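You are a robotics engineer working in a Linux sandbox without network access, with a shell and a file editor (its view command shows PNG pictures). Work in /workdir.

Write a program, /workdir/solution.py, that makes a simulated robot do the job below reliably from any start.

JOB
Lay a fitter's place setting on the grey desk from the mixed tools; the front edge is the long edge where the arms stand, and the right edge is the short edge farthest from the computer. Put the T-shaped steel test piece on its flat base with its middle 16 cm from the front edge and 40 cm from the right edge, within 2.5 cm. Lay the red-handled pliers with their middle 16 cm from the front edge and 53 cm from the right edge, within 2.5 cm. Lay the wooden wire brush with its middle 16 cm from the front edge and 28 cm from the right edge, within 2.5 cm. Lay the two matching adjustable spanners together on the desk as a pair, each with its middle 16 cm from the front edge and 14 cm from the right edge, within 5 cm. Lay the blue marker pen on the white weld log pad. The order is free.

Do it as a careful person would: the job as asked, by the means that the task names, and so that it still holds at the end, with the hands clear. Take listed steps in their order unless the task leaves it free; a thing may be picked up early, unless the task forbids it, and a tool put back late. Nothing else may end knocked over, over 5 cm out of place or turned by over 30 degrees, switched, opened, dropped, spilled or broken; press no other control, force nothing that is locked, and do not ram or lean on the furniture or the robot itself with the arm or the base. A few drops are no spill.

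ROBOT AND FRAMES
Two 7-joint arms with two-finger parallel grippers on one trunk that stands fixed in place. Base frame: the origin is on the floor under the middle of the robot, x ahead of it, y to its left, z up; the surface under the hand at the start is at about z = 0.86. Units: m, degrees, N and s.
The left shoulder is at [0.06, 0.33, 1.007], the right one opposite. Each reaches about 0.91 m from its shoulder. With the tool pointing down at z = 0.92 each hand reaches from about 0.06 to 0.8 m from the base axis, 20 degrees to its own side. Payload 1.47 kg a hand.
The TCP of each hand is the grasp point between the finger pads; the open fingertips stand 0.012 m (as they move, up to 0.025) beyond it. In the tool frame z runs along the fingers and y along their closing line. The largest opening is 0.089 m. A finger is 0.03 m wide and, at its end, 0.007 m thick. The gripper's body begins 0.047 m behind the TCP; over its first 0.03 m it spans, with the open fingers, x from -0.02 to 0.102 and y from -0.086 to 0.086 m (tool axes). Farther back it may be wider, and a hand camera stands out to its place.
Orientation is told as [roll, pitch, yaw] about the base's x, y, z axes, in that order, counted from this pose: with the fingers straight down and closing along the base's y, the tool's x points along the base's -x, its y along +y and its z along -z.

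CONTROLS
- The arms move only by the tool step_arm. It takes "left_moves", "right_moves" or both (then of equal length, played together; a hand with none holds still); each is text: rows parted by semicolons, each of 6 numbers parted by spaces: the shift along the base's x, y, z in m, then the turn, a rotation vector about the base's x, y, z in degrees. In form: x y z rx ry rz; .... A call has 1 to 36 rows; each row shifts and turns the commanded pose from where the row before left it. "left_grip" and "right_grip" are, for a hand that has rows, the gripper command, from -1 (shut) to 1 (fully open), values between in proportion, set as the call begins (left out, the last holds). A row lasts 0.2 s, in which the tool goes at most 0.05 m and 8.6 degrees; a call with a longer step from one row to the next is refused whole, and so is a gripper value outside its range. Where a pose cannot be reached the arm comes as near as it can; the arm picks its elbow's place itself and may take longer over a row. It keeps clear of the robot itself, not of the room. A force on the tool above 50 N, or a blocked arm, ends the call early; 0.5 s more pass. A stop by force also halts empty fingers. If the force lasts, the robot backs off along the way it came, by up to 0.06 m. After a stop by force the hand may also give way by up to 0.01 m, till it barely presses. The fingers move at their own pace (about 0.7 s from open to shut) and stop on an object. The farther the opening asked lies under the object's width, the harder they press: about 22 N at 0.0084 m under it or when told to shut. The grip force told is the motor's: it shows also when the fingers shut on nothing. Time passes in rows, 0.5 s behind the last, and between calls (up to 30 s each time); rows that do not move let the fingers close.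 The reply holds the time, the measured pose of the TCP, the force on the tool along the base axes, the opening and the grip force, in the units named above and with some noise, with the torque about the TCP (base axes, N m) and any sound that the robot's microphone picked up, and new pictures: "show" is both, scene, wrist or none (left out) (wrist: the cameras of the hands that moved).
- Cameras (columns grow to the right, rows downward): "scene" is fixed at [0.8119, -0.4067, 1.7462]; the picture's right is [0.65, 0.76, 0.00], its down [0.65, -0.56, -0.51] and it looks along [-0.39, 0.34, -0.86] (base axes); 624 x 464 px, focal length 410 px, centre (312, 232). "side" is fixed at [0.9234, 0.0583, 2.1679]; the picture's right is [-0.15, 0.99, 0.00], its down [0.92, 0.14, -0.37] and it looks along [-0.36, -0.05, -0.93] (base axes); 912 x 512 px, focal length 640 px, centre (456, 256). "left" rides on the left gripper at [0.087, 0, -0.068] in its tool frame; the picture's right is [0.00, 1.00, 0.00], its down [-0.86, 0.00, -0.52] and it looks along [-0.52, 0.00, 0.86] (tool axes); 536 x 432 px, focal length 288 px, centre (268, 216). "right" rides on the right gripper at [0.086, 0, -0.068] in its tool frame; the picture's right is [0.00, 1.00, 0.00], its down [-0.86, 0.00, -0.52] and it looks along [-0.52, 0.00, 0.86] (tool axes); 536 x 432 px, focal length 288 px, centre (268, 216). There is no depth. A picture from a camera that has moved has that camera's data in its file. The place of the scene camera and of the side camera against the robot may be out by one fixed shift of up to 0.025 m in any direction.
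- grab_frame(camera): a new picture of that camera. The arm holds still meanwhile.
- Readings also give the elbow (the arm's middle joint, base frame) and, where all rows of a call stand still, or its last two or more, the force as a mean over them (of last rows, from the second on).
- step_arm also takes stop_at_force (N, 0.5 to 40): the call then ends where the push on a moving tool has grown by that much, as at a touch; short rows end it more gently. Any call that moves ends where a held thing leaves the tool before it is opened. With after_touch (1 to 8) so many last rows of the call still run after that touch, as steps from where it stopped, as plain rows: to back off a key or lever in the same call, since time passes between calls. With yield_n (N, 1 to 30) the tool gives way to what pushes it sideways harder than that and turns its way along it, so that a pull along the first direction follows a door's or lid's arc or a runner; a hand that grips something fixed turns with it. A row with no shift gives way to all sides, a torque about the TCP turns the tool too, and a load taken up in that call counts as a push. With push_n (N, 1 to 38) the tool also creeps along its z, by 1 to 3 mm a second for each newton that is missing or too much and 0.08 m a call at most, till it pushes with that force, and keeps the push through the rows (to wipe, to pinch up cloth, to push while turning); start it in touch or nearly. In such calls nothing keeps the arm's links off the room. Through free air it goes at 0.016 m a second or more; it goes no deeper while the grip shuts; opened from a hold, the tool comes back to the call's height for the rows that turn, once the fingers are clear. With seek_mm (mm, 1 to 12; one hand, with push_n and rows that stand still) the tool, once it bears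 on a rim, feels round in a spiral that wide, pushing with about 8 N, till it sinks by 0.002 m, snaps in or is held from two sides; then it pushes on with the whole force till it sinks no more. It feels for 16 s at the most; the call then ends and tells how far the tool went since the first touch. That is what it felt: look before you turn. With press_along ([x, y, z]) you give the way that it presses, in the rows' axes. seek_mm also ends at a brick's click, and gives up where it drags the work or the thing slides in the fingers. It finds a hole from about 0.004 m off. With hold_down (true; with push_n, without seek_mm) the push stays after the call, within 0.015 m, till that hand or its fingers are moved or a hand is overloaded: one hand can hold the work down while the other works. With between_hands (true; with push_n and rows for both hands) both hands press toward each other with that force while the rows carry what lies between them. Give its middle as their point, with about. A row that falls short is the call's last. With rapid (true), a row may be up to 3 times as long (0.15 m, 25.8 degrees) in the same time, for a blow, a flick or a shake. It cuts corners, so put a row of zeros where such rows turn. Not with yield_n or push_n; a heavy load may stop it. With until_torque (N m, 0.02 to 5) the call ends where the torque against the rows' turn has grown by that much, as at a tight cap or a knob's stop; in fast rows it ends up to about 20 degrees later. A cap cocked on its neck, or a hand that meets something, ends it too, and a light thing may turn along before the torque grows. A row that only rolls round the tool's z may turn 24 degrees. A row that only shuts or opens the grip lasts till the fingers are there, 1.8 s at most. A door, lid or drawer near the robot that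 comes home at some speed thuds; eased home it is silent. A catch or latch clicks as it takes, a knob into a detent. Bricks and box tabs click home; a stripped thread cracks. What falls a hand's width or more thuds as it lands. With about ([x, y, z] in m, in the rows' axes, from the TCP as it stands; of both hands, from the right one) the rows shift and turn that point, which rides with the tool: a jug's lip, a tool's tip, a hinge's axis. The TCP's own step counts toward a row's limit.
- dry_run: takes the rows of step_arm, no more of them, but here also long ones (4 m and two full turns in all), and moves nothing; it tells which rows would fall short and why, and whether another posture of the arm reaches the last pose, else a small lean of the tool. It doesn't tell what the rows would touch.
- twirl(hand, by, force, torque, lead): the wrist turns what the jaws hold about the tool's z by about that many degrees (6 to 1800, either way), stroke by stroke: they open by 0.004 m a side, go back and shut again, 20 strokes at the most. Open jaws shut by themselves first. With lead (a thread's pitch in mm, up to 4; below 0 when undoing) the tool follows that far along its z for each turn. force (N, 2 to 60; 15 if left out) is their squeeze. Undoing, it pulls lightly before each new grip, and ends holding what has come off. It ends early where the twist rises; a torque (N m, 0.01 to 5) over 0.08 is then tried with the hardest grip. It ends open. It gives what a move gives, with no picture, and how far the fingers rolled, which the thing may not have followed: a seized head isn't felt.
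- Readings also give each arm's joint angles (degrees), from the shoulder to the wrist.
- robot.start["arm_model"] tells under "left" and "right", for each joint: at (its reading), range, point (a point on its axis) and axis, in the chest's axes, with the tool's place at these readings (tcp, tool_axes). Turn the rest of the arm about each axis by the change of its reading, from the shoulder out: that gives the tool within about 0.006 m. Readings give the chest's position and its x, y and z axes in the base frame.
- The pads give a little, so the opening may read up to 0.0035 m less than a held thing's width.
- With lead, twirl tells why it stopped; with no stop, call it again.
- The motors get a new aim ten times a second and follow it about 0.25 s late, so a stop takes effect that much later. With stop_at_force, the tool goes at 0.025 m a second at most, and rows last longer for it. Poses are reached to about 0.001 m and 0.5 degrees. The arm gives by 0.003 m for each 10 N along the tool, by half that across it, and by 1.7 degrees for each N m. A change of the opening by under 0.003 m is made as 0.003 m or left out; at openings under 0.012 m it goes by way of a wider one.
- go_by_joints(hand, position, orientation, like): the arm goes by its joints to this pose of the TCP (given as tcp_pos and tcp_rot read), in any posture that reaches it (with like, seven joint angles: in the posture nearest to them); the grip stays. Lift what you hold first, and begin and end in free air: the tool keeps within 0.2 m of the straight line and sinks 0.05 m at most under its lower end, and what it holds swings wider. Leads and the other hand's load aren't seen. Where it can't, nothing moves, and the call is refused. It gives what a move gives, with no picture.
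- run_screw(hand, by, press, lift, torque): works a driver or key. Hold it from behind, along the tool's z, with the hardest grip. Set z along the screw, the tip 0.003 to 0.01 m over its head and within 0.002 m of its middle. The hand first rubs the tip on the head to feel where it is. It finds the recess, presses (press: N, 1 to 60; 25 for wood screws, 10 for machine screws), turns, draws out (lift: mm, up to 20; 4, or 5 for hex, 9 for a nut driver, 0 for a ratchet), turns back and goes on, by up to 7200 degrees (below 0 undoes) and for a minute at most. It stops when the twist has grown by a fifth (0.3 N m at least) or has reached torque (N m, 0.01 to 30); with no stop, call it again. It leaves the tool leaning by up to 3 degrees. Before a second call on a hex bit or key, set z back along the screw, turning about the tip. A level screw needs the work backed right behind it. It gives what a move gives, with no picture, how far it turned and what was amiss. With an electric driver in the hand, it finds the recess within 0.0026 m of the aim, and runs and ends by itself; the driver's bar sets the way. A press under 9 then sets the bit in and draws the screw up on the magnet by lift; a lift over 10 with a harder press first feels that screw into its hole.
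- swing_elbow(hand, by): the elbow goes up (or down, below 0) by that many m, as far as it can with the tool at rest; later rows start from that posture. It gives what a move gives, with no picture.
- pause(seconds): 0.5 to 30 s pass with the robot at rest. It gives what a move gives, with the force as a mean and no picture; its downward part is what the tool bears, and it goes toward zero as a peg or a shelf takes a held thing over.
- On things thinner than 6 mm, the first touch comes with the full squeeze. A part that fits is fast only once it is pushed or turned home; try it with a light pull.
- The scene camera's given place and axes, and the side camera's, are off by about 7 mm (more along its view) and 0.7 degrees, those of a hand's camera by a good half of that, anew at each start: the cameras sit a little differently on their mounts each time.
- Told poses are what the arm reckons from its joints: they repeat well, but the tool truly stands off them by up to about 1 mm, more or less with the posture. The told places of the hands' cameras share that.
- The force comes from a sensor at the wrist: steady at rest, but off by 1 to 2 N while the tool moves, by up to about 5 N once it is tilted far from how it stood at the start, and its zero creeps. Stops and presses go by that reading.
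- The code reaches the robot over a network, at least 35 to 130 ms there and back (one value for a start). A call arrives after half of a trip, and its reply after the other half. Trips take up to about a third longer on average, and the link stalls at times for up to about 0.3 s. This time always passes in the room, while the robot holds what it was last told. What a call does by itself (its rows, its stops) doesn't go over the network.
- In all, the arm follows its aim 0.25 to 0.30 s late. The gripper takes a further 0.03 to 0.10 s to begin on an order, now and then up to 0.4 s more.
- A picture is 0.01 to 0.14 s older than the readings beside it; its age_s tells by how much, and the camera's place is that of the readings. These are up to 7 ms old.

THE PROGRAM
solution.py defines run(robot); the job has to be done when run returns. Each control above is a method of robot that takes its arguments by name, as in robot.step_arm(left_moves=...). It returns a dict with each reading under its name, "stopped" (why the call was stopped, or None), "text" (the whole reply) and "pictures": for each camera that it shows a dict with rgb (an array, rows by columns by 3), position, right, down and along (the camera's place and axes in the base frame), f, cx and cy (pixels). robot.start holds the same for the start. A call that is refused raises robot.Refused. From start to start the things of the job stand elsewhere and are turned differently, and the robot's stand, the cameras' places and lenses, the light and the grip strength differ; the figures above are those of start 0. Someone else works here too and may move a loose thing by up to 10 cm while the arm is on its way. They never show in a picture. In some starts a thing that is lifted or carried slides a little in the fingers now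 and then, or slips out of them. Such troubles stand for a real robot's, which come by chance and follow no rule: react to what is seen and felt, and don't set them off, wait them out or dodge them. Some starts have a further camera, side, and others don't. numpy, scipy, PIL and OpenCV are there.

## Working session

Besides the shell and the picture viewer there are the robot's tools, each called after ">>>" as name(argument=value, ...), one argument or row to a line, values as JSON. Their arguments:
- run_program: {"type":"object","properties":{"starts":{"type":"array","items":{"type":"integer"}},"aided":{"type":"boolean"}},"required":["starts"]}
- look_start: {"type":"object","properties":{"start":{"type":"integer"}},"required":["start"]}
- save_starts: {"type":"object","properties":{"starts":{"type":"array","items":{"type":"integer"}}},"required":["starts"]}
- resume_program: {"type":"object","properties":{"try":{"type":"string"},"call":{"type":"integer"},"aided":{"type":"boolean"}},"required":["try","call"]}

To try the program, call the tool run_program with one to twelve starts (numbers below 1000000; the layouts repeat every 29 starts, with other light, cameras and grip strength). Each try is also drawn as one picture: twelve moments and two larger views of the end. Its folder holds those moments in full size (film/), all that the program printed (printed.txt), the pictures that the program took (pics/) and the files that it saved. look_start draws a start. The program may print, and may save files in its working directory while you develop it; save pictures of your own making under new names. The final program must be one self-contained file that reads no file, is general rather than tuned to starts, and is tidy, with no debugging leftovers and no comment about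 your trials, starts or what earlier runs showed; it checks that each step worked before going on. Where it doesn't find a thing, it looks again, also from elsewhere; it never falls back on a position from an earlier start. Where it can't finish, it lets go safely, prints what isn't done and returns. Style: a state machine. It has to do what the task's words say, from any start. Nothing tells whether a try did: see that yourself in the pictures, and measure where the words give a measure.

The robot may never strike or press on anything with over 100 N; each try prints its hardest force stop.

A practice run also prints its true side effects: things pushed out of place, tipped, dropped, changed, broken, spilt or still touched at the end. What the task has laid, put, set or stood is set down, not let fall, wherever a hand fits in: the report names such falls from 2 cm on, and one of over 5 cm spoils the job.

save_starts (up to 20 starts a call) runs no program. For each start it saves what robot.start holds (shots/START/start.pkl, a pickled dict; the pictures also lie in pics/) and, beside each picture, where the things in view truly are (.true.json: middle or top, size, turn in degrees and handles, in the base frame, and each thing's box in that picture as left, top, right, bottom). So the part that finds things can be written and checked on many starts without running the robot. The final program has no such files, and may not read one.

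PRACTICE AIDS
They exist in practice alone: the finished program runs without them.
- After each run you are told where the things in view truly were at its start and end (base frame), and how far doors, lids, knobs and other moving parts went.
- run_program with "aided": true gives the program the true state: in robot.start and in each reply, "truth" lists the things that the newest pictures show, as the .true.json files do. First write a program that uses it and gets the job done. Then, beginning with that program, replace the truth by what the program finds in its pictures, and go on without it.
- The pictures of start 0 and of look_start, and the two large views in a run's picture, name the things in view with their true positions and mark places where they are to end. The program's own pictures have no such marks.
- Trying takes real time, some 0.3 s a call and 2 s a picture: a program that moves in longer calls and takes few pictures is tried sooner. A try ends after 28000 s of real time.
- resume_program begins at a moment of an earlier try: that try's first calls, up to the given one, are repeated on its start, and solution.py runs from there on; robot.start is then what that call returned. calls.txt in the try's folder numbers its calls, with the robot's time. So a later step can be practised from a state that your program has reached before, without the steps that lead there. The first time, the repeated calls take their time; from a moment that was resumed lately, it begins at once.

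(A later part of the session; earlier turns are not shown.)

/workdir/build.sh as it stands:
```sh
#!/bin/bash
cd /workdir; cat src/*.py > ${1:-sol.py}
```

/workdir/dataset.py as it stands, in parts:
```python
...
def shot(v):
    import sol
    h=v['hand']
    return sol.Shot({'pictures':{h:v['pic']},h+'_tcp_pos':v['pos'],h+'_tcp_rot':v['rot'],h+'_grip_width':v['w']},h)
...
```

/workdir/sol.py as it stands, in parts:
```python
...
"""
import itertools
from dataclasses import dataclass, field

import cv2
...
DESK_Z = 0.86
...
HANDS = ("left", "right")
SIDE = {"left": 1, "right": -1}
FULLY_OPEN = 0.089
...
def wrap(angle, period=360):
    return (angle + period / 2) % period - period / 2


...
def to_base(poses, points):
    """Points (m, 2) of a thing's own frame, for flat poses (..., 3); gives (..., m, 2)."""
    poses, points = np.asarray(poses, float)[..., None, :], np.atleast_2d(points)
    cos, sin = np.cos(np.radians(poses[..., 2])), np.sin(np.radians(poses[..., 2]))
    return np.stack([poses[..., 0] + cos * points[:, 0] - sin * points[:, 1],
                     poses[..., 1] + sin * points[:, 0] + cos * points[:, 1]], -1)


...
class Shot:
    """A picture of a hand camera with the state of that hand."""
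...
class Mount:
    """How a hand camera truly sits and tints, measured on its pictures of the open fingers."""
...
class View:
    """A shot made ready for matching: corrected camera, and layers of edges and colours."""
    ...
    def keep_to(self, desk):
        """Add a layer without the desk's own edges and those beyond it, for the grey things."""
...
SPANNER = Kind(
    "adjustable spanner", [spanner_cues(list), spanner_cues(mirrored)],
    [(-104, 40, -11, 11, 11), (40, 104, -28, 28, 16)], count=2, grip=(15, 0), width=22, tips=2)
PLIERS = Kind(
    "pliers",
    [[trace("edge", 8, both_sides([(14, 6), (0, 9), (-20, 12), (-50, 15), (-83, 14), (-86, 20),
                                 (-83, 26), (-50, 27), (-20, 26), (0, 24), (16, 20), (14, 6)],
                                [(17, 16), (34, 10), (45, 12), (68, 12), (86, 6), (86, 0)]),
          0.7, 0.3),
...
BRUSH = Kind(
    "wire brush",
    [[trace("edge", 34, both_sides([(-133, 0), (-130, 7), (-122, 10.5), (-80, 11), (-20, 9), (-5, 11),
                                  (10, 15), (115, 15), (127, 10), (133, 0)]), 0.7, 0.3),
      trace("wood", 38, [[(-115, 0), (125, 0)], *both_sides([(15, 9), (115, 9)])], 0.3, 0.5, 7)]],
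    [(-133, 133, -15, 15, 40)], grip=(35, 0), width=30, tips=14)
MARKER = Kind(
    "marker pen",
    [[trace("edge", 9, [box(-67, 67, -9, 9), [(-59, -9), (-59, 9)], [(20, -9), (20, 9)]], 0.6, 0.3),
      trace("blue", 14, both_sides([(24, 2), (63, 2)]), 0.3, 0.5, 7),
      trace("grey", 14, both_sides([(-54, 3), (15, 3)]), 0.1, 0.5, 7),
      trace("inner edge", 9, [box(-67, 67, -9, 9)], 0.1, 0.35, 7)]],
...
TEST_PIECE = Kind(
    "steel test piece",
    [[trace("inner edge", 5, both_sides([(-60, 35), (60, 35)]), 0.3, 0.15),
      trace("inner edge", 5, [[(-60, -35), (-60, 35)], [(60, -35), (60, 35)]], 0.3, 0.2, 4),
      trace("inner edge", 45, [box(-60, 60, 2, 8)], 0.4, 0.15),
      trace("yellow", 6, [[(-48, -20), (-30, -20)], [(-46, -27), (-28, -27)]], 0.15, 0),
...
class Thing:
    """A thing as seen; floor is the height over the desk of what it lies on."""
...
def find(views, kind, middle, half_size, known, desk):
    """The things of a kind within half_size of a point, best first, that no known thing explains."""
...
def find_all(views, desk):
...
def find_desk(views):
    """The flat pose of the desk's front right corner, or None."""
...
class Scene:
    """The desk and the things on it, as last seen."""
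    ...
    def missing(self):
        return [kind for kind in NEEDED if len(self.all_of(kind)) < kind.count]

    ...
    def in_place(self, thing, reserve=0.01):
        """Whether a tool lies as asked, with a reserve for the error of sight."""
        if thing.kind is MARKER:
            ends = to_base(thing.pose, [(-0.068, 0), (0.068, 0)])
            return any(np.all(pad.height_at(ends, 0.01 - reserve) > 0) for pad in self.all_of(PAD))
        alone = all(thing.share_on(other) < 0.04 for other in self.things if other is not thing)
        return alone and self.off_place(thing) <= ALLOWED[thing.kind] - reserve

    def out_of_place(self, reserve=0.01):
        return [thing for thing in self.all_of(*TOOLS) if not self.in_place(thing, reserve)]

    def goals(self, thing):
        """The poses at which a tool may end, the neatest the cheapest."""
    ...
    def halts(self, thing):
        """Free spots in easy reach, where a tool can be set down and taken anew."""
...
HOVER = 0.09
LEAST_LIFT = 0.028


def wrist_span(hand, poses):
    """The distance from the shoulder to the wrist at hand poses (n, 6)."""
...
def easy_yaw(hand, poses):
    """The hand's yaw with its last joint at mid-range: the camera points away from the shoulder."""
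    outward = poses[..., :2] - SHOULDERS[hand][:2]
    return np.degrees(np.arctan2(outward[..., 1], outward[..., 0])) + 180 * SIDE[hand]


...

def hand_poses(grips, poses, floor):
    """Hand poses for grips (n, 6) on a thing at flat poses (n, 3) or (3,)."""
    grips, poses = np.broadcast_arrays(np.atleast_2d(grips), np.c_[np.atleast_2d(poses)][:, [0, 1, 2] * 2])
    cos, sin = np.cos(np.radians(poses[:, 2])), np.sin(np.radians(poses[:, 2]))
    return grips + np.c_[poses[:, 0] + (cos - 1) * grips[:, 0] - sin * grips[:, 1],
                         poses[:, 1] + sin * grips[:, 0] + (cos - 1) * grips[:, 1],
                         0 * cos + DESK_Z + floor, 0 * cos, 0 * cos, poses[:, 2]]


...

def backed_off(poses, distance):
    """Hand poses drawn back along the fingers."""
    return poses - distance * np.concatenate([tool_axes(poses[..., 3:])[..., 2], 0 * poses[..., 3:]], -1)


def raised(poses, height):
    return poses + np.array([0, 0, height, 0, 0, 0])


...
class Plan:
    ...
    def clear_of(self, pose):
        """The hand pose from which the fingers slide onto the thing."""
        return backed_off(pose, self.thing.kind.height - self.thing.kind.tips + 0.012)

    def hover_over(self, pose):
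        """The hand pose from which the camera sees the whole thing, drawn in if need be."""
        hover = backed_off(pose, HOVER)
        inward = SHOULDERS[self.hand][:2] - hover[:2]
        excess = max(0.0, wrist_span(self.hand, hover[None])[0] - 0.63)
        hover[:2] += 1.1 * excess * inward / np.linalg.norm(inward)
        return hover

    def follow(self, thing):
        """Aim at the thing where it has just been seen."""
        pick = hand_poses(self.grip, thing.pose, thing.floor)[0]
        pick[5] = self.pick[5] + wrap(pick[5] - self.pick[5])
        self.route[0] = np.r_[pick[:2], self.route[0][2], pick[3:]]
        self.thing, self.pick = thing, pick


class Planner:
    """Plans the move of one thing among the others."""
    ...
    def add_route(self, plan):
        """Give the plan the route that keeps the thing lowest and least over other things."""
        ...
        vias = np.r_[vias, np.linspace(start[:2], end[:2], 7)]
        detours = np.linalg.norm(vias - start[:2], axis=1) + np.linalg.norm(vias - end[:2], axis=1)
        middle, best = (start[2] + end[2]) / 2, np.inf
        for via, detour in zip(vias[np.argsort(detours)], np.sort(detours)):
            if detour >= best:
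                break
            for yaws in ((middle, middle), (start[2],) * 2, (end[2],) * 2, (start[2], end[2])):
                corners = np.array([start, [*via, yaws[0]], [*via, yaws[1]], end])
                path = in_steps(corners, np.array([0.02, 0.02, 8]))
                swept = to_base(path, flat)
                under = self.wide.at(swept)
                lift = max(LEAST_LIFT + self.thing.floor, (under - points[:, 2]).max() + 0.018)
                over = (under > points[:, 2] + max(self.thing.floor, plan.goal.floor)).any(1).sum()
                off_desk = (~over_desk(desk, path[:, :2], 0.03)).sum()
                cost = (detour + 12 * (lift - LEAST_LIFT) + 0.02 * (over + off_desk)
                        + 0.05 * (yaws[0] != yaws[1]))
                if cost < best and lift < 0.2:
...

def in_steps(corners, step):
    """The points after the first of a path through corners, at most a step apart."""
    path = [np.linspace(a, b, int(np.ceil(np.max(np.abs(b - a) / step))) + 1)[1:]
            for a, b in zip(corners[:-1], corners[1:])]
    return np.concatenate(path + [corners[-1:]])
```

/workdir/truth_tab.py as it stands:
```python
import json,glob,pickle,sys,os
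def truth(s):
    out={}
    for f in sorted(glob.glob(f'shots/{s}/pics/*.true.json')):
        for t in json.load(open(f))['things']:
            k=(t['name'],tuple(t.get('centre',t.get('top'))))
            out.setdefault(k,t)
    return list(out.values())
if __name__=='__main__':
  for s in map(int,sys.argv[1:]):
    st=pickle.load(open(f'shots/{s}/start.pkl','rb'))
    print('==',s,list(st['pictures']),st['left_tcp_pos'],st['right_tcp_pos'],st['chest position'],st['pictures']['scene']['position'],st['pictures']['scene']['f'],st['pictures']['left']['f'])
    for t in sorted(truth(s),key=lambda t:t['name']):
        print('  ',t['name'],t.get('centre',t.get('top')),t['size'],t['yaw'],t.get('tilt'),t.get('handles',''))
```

```bash
cd /workdir && python3 - <<'E'
import re
p='src/a_base.py'; s=open(p).read()
s=s.replace("import itertools\nfrom dataclasses import dataclass, field\n","from collections import Counter\nfrom dataclasses import dataclass, field\nfrom enum import Enum, auto\n")
open(p,'w').write(s)
p='src/f_plan.py'; s=open(p).read()
old=s[s.index("def hand_poses("):s.index("def backed_off(")]
new='''def hand_poses(grips, pose, floor):
    """Hand poses for grips (n, 6) on a thing at a flat pose."""
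    return np.c_[to_base(pose, grips[:, :2]), grips[:, 2:] + [DESK_Z + floor, 0, 0, pose[2]]]


def unwound(hand, poses, twist=0.0):
    """The same hand poses, with the yaw counted so that the wrist's twist is near the given one."""
    poses, near = np.array(poses, float), easy_yaw(hand, np.asarray(poses)) + twist
    poses[..., 5] = near + wrap(poses[..., 5] - near)
    return poses


'''
s=s.replace(old,new)
s=s.replace("hand_poses(self.grip, thing.pose, thing.floor)[0]","hand_poses(self.grip[None], thing.pose, thing.floor)[0]")
old=s[s.index("def in_steps("):]
new='''def in_steps(corners, step):
    """The points after the first of a path through corners, at most a step apart."""
    return np.concatenate([np.linspace(a, b, int(np.linalg.norm((b - a) / step)) + 2)[1:]
                           for a, b in zip(corners[:-1], corners[1:])])
'''
s=s.replace(old,new)
s=s.replace("np.array([0.02, 0.02, 8])","np.array([0.025, 0.025, 10])")
open(p,'w').write(s)
E
cat > src/g_arms.py <<'E'


# ---------------------------------------------------------------------------------------------
# Moving the arms

# The longest step of a row, as a hand pose.
FREE_PACE = np.repeat([0.045, 6.5], 3)
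CARRY_PACE = np.repeat([0.025, 5.0], 3)
TOUCH_PACE = np.repeat([0.005, 2.0], 3)
MOST_ROWS = 36
TRAVEL_Z = DESK_Z + 0.12


def rows_through(poses, pace):
    """The rows of step_arm for a path through hand poses."""
    path = np.r_[poses[:1], in_steps(poses, pace)]
    turns = Rotation.from_euler("xyz", path[:, 3:], degrees=True)
    return np.c_[np.diff(path[:, :3], axis=0), (turns[1:] * turns[:-1].inv()).as_rotvec(degrees=True)]


def as_text(rows):
    return "; ".join(" ".join(f"{value:.5f}" for value in row) for row in rows)


class Arms:
    """Both arms with their latest readings."""

    def __init__(self, robot):
        self.robot, self.reply = robot, robot.start

    def pose(self, hand):
        pose = np.r_[self.reply[hand + "_tcp_pos"], self.reply[hand + "_tcp_rot"]]
        return unwound(hand, pose, SIDE[hand] * self.reply[hand + "_joint angles"][6])

    def opening(self, hand):
        return self.reply[hand + "_grip_width"]

    def is_at(self, hand, pose, within=0.005):
        off = self.pose(hand) - pose
        return np.linalg.norm(off[:3]) < within and np.abs(wrap(off[3:])).max() < 4

    def play(self, rows, opening=None, **options):
        """Play each hand's rows together; tells whether they ran to their end."""
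        count = max(map(len, rows.values()))
        rows = {hand: np.pad(own, ((0, count - len(own)), (0, 0))) for hand, own in rows.items()}
        if opening is not None:
            options.update({hand + "_grip": 2 * opening / FULLY_OPEN - 1 for hand in rows})
        for first in range(0, count, MOST_ROWS):
            moves = {hand + "_moves": as_text(own[first:first + MOST_ROWS])
                     for hand, own in rows.items()}
            self.reply = self.robot.step_arm(**moves, **options)
            if self.reply["stopped"]:
                return False
        return True

    def move(self, paths, pace=FREE_PACE, **options):
        """Take each hand through its poses; tells whether nothing stopped them."""
        return self.play({hand: rows_through(np.array([self.pose(hand), *path]), pace)
                          for hand, path in paths.items()}, **options)

    def feel_to(self, hand, path, force, **options):
        """Move slowly, and stop at a touch of that force."""
        return self.move({hand: path}, TOUCH_PACE, stop_at_force=force, **options)

    def travel(self, targets, **options):
        """Take empty hands to poses, above all that is on the desk; tells whether they arrived."""
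        paths = {}
        for hand, target in targets.items():
            start = self.pose(hand)
            ends = [raised(pose, max(0.0, TRAVEL_Z - pose[2])) for pose in (start, target)]
            paths[hand] = [*ends, target] if not self.is_at(hand, target, 0.05) else [target]
        self.move(paths, **options)
        return all(self.is_at(hand, target, 0.01) for hand, target in targets.items())

    def set_opening(self, hand, opening):
        self.play({hand: np.zeros((1, 6))}, opening)

    def shots(self, hands):
        self.play({hand: np.zeros((1, 6)) for hand in hands}, show="wrist")
        return [Shot(self.reply, hand) for hand in hands]

    def can_follow(self, hand, path):
        """Whether the robot tells that every pose of a path is in reach."""
        rows = rows_through(np.array([self.pose(hand), *path]), np.repeat([0.2, 45], 3))
        reply = self.robot.dry_run(**{hand + "_moves": as_text(rows)})
        return "fall short" not in reply["text"]
E
cat > src/h_machine.py <<'E'


# ---------------------------------------------------------------------------------------------
# The state machine

# Hand poses of the left hand; the right hand takes their mirror images.
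LOOKOUTS = [(0.50, 0.22, 1.16, 0, 12, 180), (0.66, 0.20, 1.14, 0, 34, 180),
            (0.34, 0.27, 1.17, 0, 8, 180)]
CLOSER_LOOKOUTS = [(0.66, 0.30, 1.04, 0, 28, 180), (0.62, 0.16, 1.04, 0, 28, 165),
                   (0.46, 0.16, 1.06, 0, 14, 150), (0.46, 0.34, 1.06, 0, 14, 180),
                   (0.30, 0.24, 1.08, 0, 4, 160)]
PARKED = (0.22, 0.52, 1.18, 0, 0, 210)
SEARCH_RANGE = 0.13
MOST_TRIES = 7
MOST_SURVEYS = 12


def for_hand(hand, pose):
    return np.array(pose, float) * np.tile([1, SIDE[hand]], 3) * 1.0


def has_moved(before, after):
    return (np.linalg.norm(after.pose[:2] - before.pose[:2]) > 0.012
            or abs(wrap(after.pose[2] - before.pose[2], after.kind.period)) > 7)


class State(Enum):
    SURVEY = auto()
    CHOOSE = auto()
    APPROACH = auto()
    GRASP = auto()
    CARRY = auto()
    SET_DOWN = auto()
    CHECK = auto()
    LET_GO = auto()
    FINISH = auto()
    END = auto()


class Job:
    """Each state is a method that does one step, checks it and names the next state."""

    def __init__(self, robot):
        self.arms = Arms(robot)
        self.mounts = {}
        self.scene = None
        self.plan = None
        self.just_surveyed = False
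        self.surveys = 0
        self.tries = Counter()

    def run(self):
        state = State.SURVEY
        while state is not State.END:
            state = self.step(state)

    def step(self, state):
        return getattr(self, state.name.lower())()

    # Looking

    def tour(self, lookouts):
        """Pictures of both hand cameras from each lookout."""
        shots = []
        for lookout in lookouts:
            self.arms.travel({hand: for_hand(hand, lookout) for hand in HANDS}, opening=FULLY_OPEN)
            shots += self.arms.shots(HANDS)
        return shots

    def views_of(self, shots):
        return [View(shot, self.mounts[shot.hand]) for shot in shots]

    def look(self, hand):
        view = self.views_of(self.arms.shots([hand]))[0]
        view.keep_to(self.scene.desk)
        return view

    def find_again(self, thing, views, near):
        """Look for a thing around a place and note where it is; tells whether it was found."""
        others = [other for other in self.scene.things if other is not thing]
        found = find(views, thing.kind, near[:2], SEARCH_RANGE, others, self.scene.desk)
        if found:
            thing.pose, thing.floor, thing.score = found[0].pose, found[0].floor, found[0].score
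        return bool(found)

    # States

    def survey(self):
        """Find the desk and all that is on it; look closer if something is missing."""
        self.surveys += 1
        views = []
        for lookouts in (LOOKOUTS, CLOSER_LOOKOUTS):
            shots = self.tour(lookouts)
            for hand in set(HANDS) - set(self.mounts):
                self.mounts[hand] = Mount([shot for shot in shots if shot.hand == hand])
            views += self.views_of(shots)
            desk = self.scene.desk if self.scene else find_desk(views)
            if desk is not None:
                for view in views:
                    view.keep_to(desk)
                self.scene = Scene(desk, find_all(views, desk))
                if not self.scene.missing():
                    break
        self.just_surveyed = True
        return State.CHOOSE if self.scene else State.FINISH

    def choose(self):
        """Plan the next move, or see that none is left."""
        things = [thing for thing in self.scene.out_of_place()
                  if self.tries[thing.kind] < MOST_TRIES * thing.kind.count]
        self.plan = next(filter(self.in_reach, best_plans(self.scene, things)), None)
        if self.plan:
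            return State.APPROACH
        if self.just_surveyed or self.surveys >= MOST_SURVEYS:
            return State.FINISH
        return State.SURVEY

    def in_reach(self, plan):
        return self.arms.can_follow(plan.hand, [plan.hover_over(plan.pick), plan.pick,
                                                *plan.route, plan.place])

    def approach(self):
        """Go over the thing and see that it still lies there."""
        plan, thing = self.plan, self.plan.thing
        self.just_surveyed = False
        self.tries[thing.kind] += 1
        idle = HANDS[plan.hand == "left"]
        if not self.arms.is_at(idle, for_hand(idle, PARKED), 0.02):
            self.arms.travel({idle: for_hand(idle, PARKED)})
        if not self.arms.travel({plan.hand: plan.hover_over(plan.pick)}, opening=FULLY_OPEN):
            return State.SURVEY
        before = Thing(thing.kind, thing.pose)
        if not self.find_again(thing, [self.look(plan.hand)], thing.pose):
            return State.SURVEY
        if has_moved(before, thing):
            return State.CHOOSE
        plan.follow(thing)
        return State.GRASP

    def grasp(self):
        """Slide the fingers down beside the thing and close them on it."""
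        plan, arms = self.plan, self.arms
        if not arms.feel_to(plan.hand, [plan.clear_of(plan.pick), plan.pick], 4, opening=plan.opening):
            return State.LET_GO
        arms.set_opening(plan.hand, 0.0)
        return State.CARRY if self.holds() else State.LET_GO

    def holds(self):
        width = self.plan.thing.kind.width
        return max(0.002, width - 0.007) < self.arms.opening(self.plan.hand) < width + 0.008

    def carry(self):
        """Take the thing along the route, low over the desk."""
        plan = self.plan
        arrived = self.arms.move({plan.hand: plan.route}, CARRY_PACE)
        return State.SET_DOWN if arrived and self.holds() else State.LET_GO

    def set_down(self):
        """Lower the thing until the desk bears it."""
        plan, arms = self.plan, self.arms
        for force in (8, 12):
            arms.feel_to(plan.hand, [raised(plan.place, -0.002)], force)
            if arms.pose(plan.hand)[2] < plan.place[2] + 0.004:
                break
        return State.LET_GO

    def let_go(self):
        """Open the fingers and draw back."""
        plan, arms = self.plan, self.arms
        arms.set_opening(plan.hand, plan.opening)
        pose = arms.pose(plan.hand)
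        arms.move({plan.hand: [plan.clear_of(pose), plan.hover_over(pose)]}, CARRY_PACE)
        self.released_at = pose
        arms.set_opening(plan.hand, FULLY_OPEN)
        return State.CHECK

    def check(self):
        """See where the thing has come to lie."""
        plan = self.plan
        if self.find_again(plan.thing, [self.look(plan.hand)], self.released_at):
            return State.CHOOSE
        return State.SURVEY

    def finish(self):
        """Take the hands clear and tell what is not done."""
        self.arms.travel({hand: for_hand(hand, LOOKOUTS[-1]) for hand in HANDS})
        if not self.scene:
            print("Not done: the desk was not found.")
            return State.END
        for kind in self.scene.missing():
            print(f"Not done: the {kind.name} was not found.")
        for thing in self.scene.out_of_place(reserve=0.0):
            print(f"Not done: the {thing.kind.name} is not at its place.")
        return State.END


def run(robot):
    Job(robot).run()
E
python3 - <<'E'
p='/workdir/src/f_plan.py'; s=open(p).read()
s=s.replace('''def in_steps(''','''def best_plans(scene, things):
    """Plans to move one of the things to its place or to a halt on the way, the best first."""
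    plans, hand_costs = [], dict.fromkeys(HANDS, 0.0)
    for thing in things:
        planner = Planner(scene, thing)
        options = planner.options(scene.goals(thing), hand_costs)
        routed = [planner.add_route(plan) for plan in options[:3]]
        if min((plan.cost for plan in routed), default=np.inf) > 1.3:
            options = planner.options(scene.halts(thing), hand_costs)
            routed += [planner.add_route(plan) for plan in options[:3]]
        plans += [plan for plan in routed if plan.route]
    return sorted(plans, key=lambda plan: plan.cost + TURN[plan.thing.kind])


def in_steps(''')
s=s.replace('''LEAST_LIFT = 0.028
''','''LEAST_LIFT = 0.028
# Flat things go first, so that nothing has to be lifted high over the tall ones.
TURN = {SPANNER: 0.0, PLIERS: 0.3, MARKER: 0.5, BRUSH: 0.9, TEST_PIECE: 0.9}
''')
open(p,'w').write(s)
p='/workdir/src/h_machine.py'; s=open(p).read()
s=s.replace("return np.array(pose, float) * np.tile([1, SIDE[hand]], 3) * 1.0","side = SIDE[hand]\n    return np.array(pose, float) * [1, side, 1, side, 1, side]")
open(p,'w').write(s)
E
cat > dev_hook.py <<'E'


# ======================= DEV ONLY =======================
import pickle as _pk, time as _time
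np.set_printoptions(precision=3, suppress=True, linewidth=220)
_LOG = {"shots": [], "truth": None}
def _tr(reply):
    t = reply.get("truth")
    if t is None: return []
    if isinstance(t, dict): t = t.get("things", t)
    return t
class _Spy:
    def __init__(s, robot): s.r = robot; s.start = robot.start; s.Refused = robot.Refused; s.known = {}; s.n = 0
    def __getattr__(s, name):
        f = getattr(s.r, name)
        def g(**k):
            r = f(**k); s.n += 1
            if name == "dry_run":
                if "fall short" in r["text"]: print("   dry:", r["text"][:300])
                return r
            hs = [h for h in HANDS if h + "_moves" in k] or HANDS
            if len(hs) == 1 or r["stopped"]:
              for h in hs:
                print(f"   #{s.n} t{r.get('clock',0):.0f} {h[0]} n{k.get(h+'_moves','').count(';')+1} g{k.get(h+'_grip',9):.2f}", r[h + "_tcp_pos"], r[h + "_tcp_rot"], "F", r[h + "_force"], "M", r[h+"_moment"], "w", r[h + "_grip_width"], r[h + "_gripper_force"], "J7", r[h + "_joint angles"][6], (r["stopped"] or "")[:160])
            if r.get("pictures"):
                keep = {kk: v for kk, v in r.items() if kk not in ("pictures", "text")}
                keep["pictures"] = {c: {kk: (np.asarray(v, np.uint8) if kk == "rgb" else v) for kk, v in p.items()} for c, p in r["pictures"].items()}
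                keep["state"] = _LOG.get("state"); keep["n"] = s.n
                _LOG["shots"].append(keep)
                if "truth" in r: _LOG["truth"] = _tr(r)
            return r
        return g
def _err(thing):
    best = None
    for t in _LOG["truth"] or []:
        if t["name"] == thing.kind.name.replace("plain ", ""):
            c = np.array(t["centre"][:2])
            if t["name"] == "pliers": c = to_base(np.r_[c, t["yaw"]], [0, .008])[0]
            e = np.r_[(thing.pose[:2] - c) * 1000, wrap(thing.pose[2] - t["yaw"], thing.kind.period)]
            if best is None or np.hypot(*e[:2]) < np.hypot(*best[0][:2]): best = (e, t)
    return "" if best is None else f"err {best[0].round(0)} z{best[1]['centre'][2]} tilt{best[1].get('tilt')}"
_step = Job.step
def _logged(self, state):
    _LOG["state"] = state.name
    t = _time.process_time()
    nxt = _step(self, state)
    extra = ""
    p = self.plan
    if state is State.SURVEY and self.scene:
        extra = f"desk {self.scene.desk}" + "".join(f"\n      {t.kind.name} {t.pose} s{t.score:.2f} fl{t.floor} {_err(t)}" for t in self.scene.things)
    elif state is State.CHOOSE and p:
        extra = f"PLAN {p.thing.kind.name} {p.hand} grip {p.grip} from {p.thing.pose} to {p.goal.pose} cost {p.cost:.2f} lift {(p.route[1][2]-p.grip[2]-DESK_Z)*1000:.0f} turn {p.place[5]-p.pick[5]:.0f}"
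    elif state.name in ("APPROACH", "CHECK", "GRASP", "REACH") and p:
        extra = f"{p.thing.kind.name} {p.thing.pose} s{p.thing.score:.2f} {_err(p.thing)}"
        if state.name == "CHECK": extra += f" offgoal {((p.thing.pose-p.goal.pose)[:2]*1000).round(0)} {wrap(p.thing.pose[2]-p.goal.pose[2]):.0f}"
    print(f"{state.name} -> {nxt.name} cpu{_time.process_time()-t:.1f} {extra}")
    return nxt
Job.step = _logged
_run = run
def run(robot):
    try: _run(_Spy(robot))
    finally: _pk.dump(_LOG["shots"], open("shots.pkl", "wb"))
E
cat > dev.sh <<'E'
#!/bin/bash
cd /workdir; ./build.sh; cat sol.py dev_hook.py > solution.py
E
chmod +x dev.sh; ./dev.sh
cat > t_plan.py <<'E'
import sol,sys,time,numpy as np
from truth_tab import truth
np.set_printoptions(precision=2,suppress=True,linewidth=200)
def scene_of(s):
    T=truth(s); tt=[t for t in T if 'desk' in t['name']][0]['top']; desk=np.r_[np.array(tt[:2])-[.34,.30],0]
    K={k.name.replace('plain ',''):k for k in sol.KINDS}
    th=[sol.Thing(K[t['name']],np.r_[t['centre'][:2],t['yaw']]+([0,.008,0] if t['name']=='pliers' else 0),1) for t in T if t['name'] in K]
    return sol.Scene(desk,th)
def sim(s):
    sc=scene_of(s); t=time.time(); out=[]
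    for step in range(12):
        todo=sc.out_of_place()
        if not todo: break
        best=sol.best_plans(sc,todo)
        if not best: out.append('STUCK '+str([t.kind.name for t in todo])); break
        p=best[0]
        p.thing.pose=p.goal.pose; p.thing.floor=p.goal.floor
        out.append(f"{p.thing.kind.name[:3]}{p.hand[0].upper()}{'' if sc.in_place(p.thing) else '*'}(r{p.grip[3]:.0f} p{p.grip[4]:.0f} t{p.place[5]-p.pick[5]:.0f} h{(p.route[1][2]-p.grip[2]-.86)*1000:.0f})")
    return f"{s} {round(time.time()-t)} "+' '.join(out)
if __name__=='__main__':
    from multiprocessing import Pool
    for l in Pool(4).imap(sim,map(int,sys.argv[1:])): print(l)
E
nproc; OMP_NUM_THREADS=1 python3 t_plan.py $(seq 0 28)
```

```text
2
0 5 adjR(r0 p0 t-0 h28) adjR(r0 p0 t-0 h34) marL(r0 p0 t11 h30) steR(r0 p0 t-90 h28) pliL(r0 p0 t0 h28) wirR(r0 p0 t-0 h28)
1 4 pliL(r0 p0 t0 h28) adjR(r0 p7 t-11 h28) adjL(r0 p21 t-10 h34) marL(r0 p0 t-61 h30) steR(r0 p0 t-90 h28) wirR(r0 p7 t-0 h28)
2 6 marL(r0 p0 t3 h30) pliL(r8 p7 t0 h28) adjR(r-8 p0 t90 h28) steL(r0 p0 t90 h28) wirR(r0 p0 t0 h29) adjR(r0 p-14 t-188 h34)
3 5 pliL(r0 p0 t0 h28) adjR(r0 p21 t-12 h28) marL(r0 p0 t-13 h30) adjR(r8 p14 t-0 h58) wirR(r0 p0 t-0 h34) steL(r4 p0 t-90 h28)
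4 5 pliL(r0 p0 t0 h28) adjR(r0 p28 t29 h28) adjL(r0 p28 t-13 h34) marL(r0 p7 t90 h30) steL(r0 p0 t90 h28) wirR(r0 p35 t-0 h28)
5 4 adjR(r0 p7 t7 h28) adjR(r-4 p0 t15 h34) marL(r0 p-7 t-29 h34) pliL(r0 p0 t0 h28) steR(r0 p0 t-90 h28) wirR(r0 p21 t-0 h28)
6 5 adjR(r0 p0 t18 h28) pliL(r0 p0 t0 h28) marL(r0 p0 t86 h30) adjR(r0 p21 t-34 h34) steR(r0 p0 t-90 h28) wirR(r0 p0 t-0 h29)
7 6 adjR(r0 p0 t-12 h28) pliL(r0 p0 t0 h28) marL(r0 p14 t16 h30) steL(r0 p0 t-90 h28) wirR(r0 p21 t0 h28) adjR*(r0 p28 t-89 h28) adjR(r0 p0 t-90 h34)
8 8 adjR(r0 p0 t22 h58) marL(r0 p14 t-12 h30) steR(r0 p0 t-90 h28) pliL(r0 p0 t0 h28) wirR(r0 p0 t-0 h34) adjR*(r0 p28 t-83 h28) adjR(r0 p0 t-90 h34)
9 6 adjR(r0 p21 t11 h58) wirR(r0 p0 t-0 h28) adjR(r17 p0 t-101 h34) marL(r-4 p0 t-122 h30) steR(r0 p0 t-90 h28) pliL(r0 p0 t0 h28)
10 7 adjR(r0 p0 t-16 h58) adjL(r-4 p28 t-180 h58) steR(r0 p0 t-90 h28) pliL(r0 p0 t0 h28) wirR(r0 p0 t0 h29) marL(r0 p7 t-36 h30)
11 7 adjR(r0 p14 t1 h28) pliL(r0 p0 t0 h28) marL(r0 p0 t-78 h30) wirR(r0 p0 t-0 h29) steL(r0 p0 t-90 h28) adjR(r0 p-7 t-180 h28)
12 4 adjR(r0 p7 t18 h28) pliL(r0 p0 t0 h28) adjR(r4 p21 t-78 h34) marL(r0 p0 t-33 h30) steL(r0 p0 t-90 h28) wirR(r0 p0 t-0 h28)
13 5 adjR(r0 p0 t0 h28) marL(r0 p0 t43 h30) adjR(r0 p-14 t-179 h34) steR(r0 p0 t-90 h28) pliL(r0 p0 t0 h28) wirR(r0 p0 t0 h28)
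14 5 adjR(r0 p7 t29 h28) pliL(r0 p0 t0 h28) adjL(r0 p0 t-180 h34) marL(r0 p0 t72 h30) steR(r0 p0 t-90 h28) wirR(r0 p0 t0 h28)
15 6 adjR(r0 p7 t30 h28) adjL(r0 p28 t37 h34) marL(r0 p-14 t1 h34) steL(r0 p0 t-90 h28) pliL(r0 p0 t0 h28) wirR(r0 p0 t-0 h34)
16 7 adjR(r4 p0 t4 h58) marL(r0 p14 t-56 h30) wirR(r0 p0 t-0 h28) steL(r0 p0 t-90 h28) pliL(r0 p0 t0 h28) adjR(r0 p-7 t-180 h34)
17 5 adjR(r4 p0 t-13 h28) pliL(r0 p0 t0 h28) steL(r0 p0 t-90 h28) wirR(r0 p0 t-0 h34) marL(r4 p21 t75 h30) adjR*(r0 p14 t102 h28) adjR(r0 p0 t60 h34)
18 4 adjR(r0 p14 t14 h28) pliL(r0 p0 t0 h28) marL(r0 p0 t85 h30) adjR(r0 p28 t179 h34) steL(r0 p0 t-90 h28) wirR(r0 p14 t-0 h28)
19 7 pliL(r0 p0 t0 h28) adjR(r4 p0 t-1 h58) marL(r0 p0 t31 h30) wirR(r0 p0 t-0 h28) steR(r0 p0 t90 h28) adjL(r-8 p21 t-172 h34)
20 3 pliL(r0 p0 t0 h28) adjL(r0 p35 t5 h28) adjR(r0 p35 t-27 h34) marL(r0 p21 t-24 h30) steL(r0 p0 t-90 h28) wirR(r0 p28 t0 h28)
21 9 marL(r0 p0 t36 h30) adjR(r0 p14 t19 h58) wirR(r0 p0 t0 h28) steR(r0 p0 t-90 h28) pliL(r0 p0 t0 h28) adjR*(r0 p28 t43 h28) adjR(r0 p0 t120 h34)
22 3 adjR(r0 p14 t-0 h28) pliL(r0 p0 t0 h28) adjL(r0 p35 t9 h34) marL(r0 p-7 t-16 h30) steL(r0 p0 t-90 h28) wirR(r0 p0 t0 h28)
23 5 adjR(r0 p21 t-14 h28) adjL(r0 p35 t-12 h34) marL(r0 p0 t89 h30) steR(r0 p0 t-90 h28) pliL(r0 p0 t0 h28) wirR(r0 p0 t-0 h29)
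24 4 adjR(r0 p0 t57 h28) adjL(r-8 p0 t-84 h34) marL(r0 p-7 t51 h30) pliL(r0 p0 t0 h28) steL(r0 p0 t-90 h28) wirR(r0 p21 t-0 h28)
25 6 adjR(r0 p14 t-48 h28) marL(r0 p-7 t61 h30) steR(r0 p0 t-90 h28) pliL(r0 p0 t0 h28) wirR(r0 p0 t-0 h34) adjR(r0 p14 t-208 h28)
26 6 pliL(r0 p0 t0 h28) marL(r0 p0 t-57 h30) adjL(r0 p28 t29 h63) steL(r0 p0 t90 h28) wirR(r0 p0 t-0 h29) adjR(r0 p0 t180 h34)
27 4 adjR(r0 p0 t13 h28) pliL(r0 p0 t0 h28) marL(r0 p21 t-37 h30) adjR(r0 p-14 t-174 h34) steR(r0 p0 t-90 h28) wirR(r0 p14 t0 h28)
28 4 adjR(r0 p0 t8 h28) adjL(r0 p0 t-103 h34) pliL(r0 p0 t0 h28) marL(r0 p-7 t-30 h30) steR(r0 p0 t-90 h28) wirR(r0 p0 t0 h34)
```

>>> run_program(
  starts=[0,1],
  aided=true,
)

```text
start 0: the program ran to its end; ended at 211 s after 96 calls; force stops 0; side effects: none; picture: runs/007_start0/film.png
truly, at the start (base frame, m): steel test piece middle [0.319, 0.077, 0.882], turned 90.0 degrees; grey desk top top [0.54, -0.15, 0.86], turned 0.0 degrees; pliers middle [0.373, 0.174, 0.868], turned 0.0 degrees; wire brush middle [0.676, -0.296, 0.88], turned 0.0 degrees; adjustable spanner middle [0.61, -0.22, 0.868], turned 0.0 degrees; adjustable spanner middle [0.61, -0.01, 0.868], turned 0.0 degrees; marker pen middle [0.455, 0.316, 0.869], turned 162.0 degrees; weld log pad middle [0.59, 0.165, 0.866], turned -7.0 degrees; spanner middle [0.64, -0.115, 0.864], turned 0.0 degrees
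truly, at the end (base frame, m): steel test piece middle [0.361, -0.05, 0.882], turned 0.0 degrees; grey desk top top [0.54, -0.15, 0.86], turned 0.0 degrees; pliers middle [0.363, 0.072, 0.868], turned 0.0 degrees; wire brush middle [0.366, -0.17, 0.88], turned 0.0 degrees; adjustable spanner middle [0.361, -0.343, 0.868], turned -2.0 degrees; adjustable spanner middle [0.362, -0.279, 0.868], turned 0.0 degrees; marker pen middle [0.598, 0.165, 0.881], turned 172.0 degrees; weld log pad middle [0.59, 0.165, 0.866], turned -7.0 degrees
truly, parts that move: desk drawer slides from 0 (shut) to 85 (open) mm: 0 at the start, 0 to 0 on the way, 0 at the end
 -0.2964, 0.9891] [-0.1, 0.2, -179.5] F [0.3, -0.3, 0.5] M [0.05, 0.04, -0.01] w 0.0889 0.0 J7 -10.8 
   #81 t174 r n1 g9.00 [0.7128, -0.2967, 0.989] [-0.1, 0.2, -179.5] F [0.3, -0.1, 0.1] M [0.01, 0.05, -0.01] w 0.0889 0.0 J7 -10.8 
APPROACH -> GRASP cpu0.3 wire brush [ 0.67  -0.297  0.   ] s0.91 err [-6. -1.  0.] z0.88 tilt0
   #82 t178 r n19 g0.08 [0.7055, -0.2968, 0.8974] [-0.1, 0.1, -180.0] F [-0.1, 0.0, -0.1] M [-0.01, -0.01, 0.0] w 0.048 0.0 J7 -14.1 
   #83 t180 r n1 g-1.00 [0.7054, -0.2965, 0.8975] [0.2, -0.2, -180.0] F [0.0, 0.1, 0.0] M [-0.02, -0.1, 0.0] w 0.0296 22.0 J7 -13.8 
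GRASP -> CARRY cpu0.0 wire brush [ 0.67  -0.297  0.   ] s0.91 err [-6. -1.  0.] z0.88 tilt0
   #84 t184 r n18 g9.00 [0.3953, -0.1709, 0.9263] [-0.1, 0.1, -179.9] F [-0.1, 0.0, -1.2] M [0.0, -0.01, 0.0] w 0.0296 21.7 J7 43.1 
CARRY -> SET_DOWN cpu0.0 
   #85 t186 r n6 g9.00 [0.3951, -0.1702, 0.8983] [-0.1, 0.0, 179.6] F [0.0, 0.1, 1.7] M [-0.01, 0.0, 0.0] w 0.0296 22.1 J7 43.1 
SET_DOWN -> LET_GO cpu0.0 
   #86 t187 r n1 g0.08 [0.3946, -0.1702, 0.8967] [-0.1, 0.0, 179.6] F [-0.1, -0.1, 0.1] M [0.01, -0.03, 0.0] w 0.048 0.0 J7 43.1 
   #87 t189 r n5 g9.00 [0.3946, -0.1703, 0.9868] [-0.1, 0.1, 179.6] F [-0.2, 0.2, -0.3] M [-0.02, -0.03, 0.0] w 0.048 0.1 J7 44.4 
   #88 t190 r n1 g1.00 [0.395, -0.1708, 0.9866] [-0.1, 0.0, 179.6] F [-0.2, 0.2, -0.3] M [-0.03, -0.04, 0.0] w 0.0889 0.1 J7 44.4 
LET_GO -> CHECK cpu0.0 
   #89 t191 r n1 g9.00 [0.395, -0.1708, 0.9866] [-0.1, 0.0, 179.6] F [-0.1, 0.3, -0.2] M [-0.03, -0.02, 0.0] w 0.0889 0.2 J7 44.4 
CHECK -> CHOOSE cpu0.3 wire brush [ 0.362 -0.17  -0.375] s0.87 err [-4. -0. -0.] z0.88 tilt0 offgoal [2. 1.] -0
CHOOSE -> SURVEY cpu0.0 
SURVEY -> CHOOSE cpu7.6 desk [ 0.2   -0.451 -0.112]
      weld log pad [  0.591   0.164 172.75 ] s1.17 fl0.0 err [ 1. -1. -0.] z0.866 tilt0
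      pliers [ 0.363  0.078 -0.562] s0.85 fl0.0 err [ 0. -2. -1.] z0.868 tilt1
      wire brush [ 0.367 -0.172 -0.562] s0.92 fl0.0 err [ 1. -2. -1.] z0.88 tilt0
      marker pen [  0.599   0.161 169.438] s0.81 fl0.012 err [ 1. -4. -3.] z0.881 tilt0
      adjustable spanner [  0.361  -0.343 357.25 ] s0.75 fl0.0 err [ 0. -0. -1.] z0.868 tilt0
      adjustable spanner [ 0.362 -0.279  0.   ] s0.70 fl0.0 err [-0. -0.  0.] z0.868 tilt0
      steel test piece [ 0.362 -0.052  0.562] s0.75 fl0.0 err [ 1. -2.  1.] z0.882 tilt0
      plain spanner [ 0.64  -0.115 -0.75 ] s0.56 fl0.0 
      hex key [0.78  0.109 0.   ] s1.09 fl0.0 
CHOOSE -> FINISH cpu0.0 
FINISH -> END cpu0.0

start 1: the program ran to its end; ended at 268 s after 139 calls; force stops 0; side effects: pressed on blue cabinet with the arm or base; picture: runs/007_start1/film.png
truly, at the start (base frame, m): steel test piece middle [0.513, -0.026, 0.882], turned 90.0 degrees; grey desk top top [0.54, -0.15, 0.86], turned 0.0 degrees; pliers middle [0.599, 0.134, 0.868], turned 0.0 degrees; wire brush middle [0.705, -0.359, 0.88], turned 0.0 degrees; adjustable spanner middle [0.796, -0.238, 0.868], turned -169.0 degrees; adjustable spanner middle [0.749, 0.006, 0.868], turned -170.0 degrees; marker pen middle [0.248, 0.292, 0.869], turned -111.0 degrees; weld log pad middle [0.701, 0.285, 0.866], turned 8.0 degrees
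truly, at the end (base frame, m): steel test piece middle [0.361, -0.048, 0.882], turned 0.0 degrees; grey desk top top [0.54, -0.15, 0.86], turned 0.0 degrees; pliers middle [0.36, 0.073, 0.868], turned 0.0 degrees; wire brush middle [0.359, -0.168, 0.88], turned 0.0 degrees; adjustable spanner middle [0.36, -0.341, 0.868], turned 179.0 degrees; adjustable spanner middle [0.359, -0.276, 0.868], turned 179.0 degrees; marker pen middle [0.248, 0.292, 0.869], turned -111.0 degrees; weld log pad middle [0.701, 0.285, 0.866], turned 8.0 degrees
truly, parts that move: desk drawer slides from 0 (shut) to 85 (open) mm: 0 at the start, 0 to 0 on the way, 0 at the end
-0.3] M [0.05, 0.02, 0.02] w 0.0888 0.1 J7 -26.6 
   #124 t231 r n1 g9.00 [0.7516, -0.4179, 0.9883] [-0.1, 13.9, -174.6] F [0.3, -0.4, -0.4] M [0.05, 0.02, 0.01] w 0.0888 0.0 J7 -26.6 
APPROACH -> GRASP cpu0.3 wire brush [ 0.742 -0.419  4.812] s0.95 err [ 1.  0. -0.] z0.88 tilt0
   #125 t235 r n19 g0.08 [0.7814, -0.4155, 0.901] [-0.2, 14.3, -175.2] F [0.5, -0.3, -0.1] M [0.04, 0.06, 0.02] w 0.0485 0.1 J7 -26.8 
   #126 t237 r n1 g-1.00 [0.7813, -0.4154, 0.9014] [-0.3, 14.3, -175.2] F [0.4, -0.5, 0.2] M [0.04, 0.04, 0.01] w 0.03 22.3 J7 -26.8 
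GRASP -> CARRY cpu0.0 wire brush [ 0.742 -0.419  4.812] s0.95 err [ 1.  0. -0.] z0.88 tilt0
   #127 t242 r n24 g9.00 [0.3982, -0.169, 0.9288] [0.0, 13.9, 179.7] F [0.4, -0.3, -1.4] M [0.04, 0.02, 0.02] w 0.03 21.9 J7 49.7 
CARRY -> SET_DOWN cpu0.0 
   #128 t244 r n6 g9.00 [0.3986, -0.1683, 0.9012] [-0.3, 14.2, 179.7] F [0.3, -0.3, 3.7] M [0.04, -0.08, 0.0] w 0.03 22.1 J7 51.3 
SET_DOWN -> LET_GO cpu0.0 
   #129 t246 r n1 g0.08 [0.3984, -0.1684, 0.9011] [-0.3, 14.2, 179.7] F [0.4, 0.0, -0.3] M [0.0, 0.05, 0.01] w 0.048 0.0 J7 51.3 
   #130 t247 r n5 g9.00 [0.3756, -0.1689, 0.9863] [-0.1, 13.9, 179.8] F [0.3, -0.2, -0.6] M [0.03, 0.03, 0.02] w 0.048 0.1 J7 50.8 
   #131 t248 r n1 g1.00 [0.3757, -0.1688, 0.9861] [-0.1, 13.8, 179.8] F [0.1, -0.2, -0.5] M [0.03, -0.01, 0.01] w 0.0888 0.1 J7 50.7 
LET_GO -> CHECK cpu0.0 
   #132 t249 r n1 g9.00 [0.3757, -0.1688, 0.9861] [-0.1, 13.8, 179.8] F [0.1, -0.3, -0.6] M [0.03, -0.02, 0.02] w 0.0888 0.1 J7 50.7 
CHECK -> CHOOSE cpu0.3 wire brush [ 0.359 -0.168 -0.188] s0.95 err [ 0.  0. -0.] z0.88 tilt0 offgoal [1. 1.] 0
CHOOSE -> SURVEY cpu0.0 
SURVEY -> CHOOSE cpu7.2 desk [ 0.197 -0.448 -0.188]
      weld log pad [0.701 0.285 8.125] s1.18 fl0.0 err [0. 0. 0.] z0.866 tilt0
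      pliers [ 0.359  0.078 -0.375] s0.80 fl0.0 err [-1. -3. -0.] z0.868 tilt1
      wire brush [ 0.358 -0.168 -0.375] s0.89 fl0.0 err [-1. -0. -0.] z0.88 tilt0
      marker pen [  0.249   0.292 248.125] s0.91 fl0.0 err [ 1.  0. -1.] z0.869 tilt0
      adjustable spanner [  0.356  -0.339 180.75 ] s0.78 fl0.0 err [-4.  2.  2.] z0.868 tilt0
      adjustable spanner [  0.355  -0.275 179.625] s0.76 fl0.0 err [-4.  1.  1.] z0.868 tilt0
      steel test piece [ 0.359 -0.045 -0.938] s0.64 fl0.0 err [-2.  3. -1.] z0.882 tilt0
      plain spanner [ 0.778 -0.114  0.188] s0.62 fl0.0 
      hex key [ 0.78   0.111 -0.375] s1.01 fl0.0 
CHOOSE -> FINISH cpu0.0 
Not done: the marker pen is not at its place.
FINISH -> END cpu0.0
```

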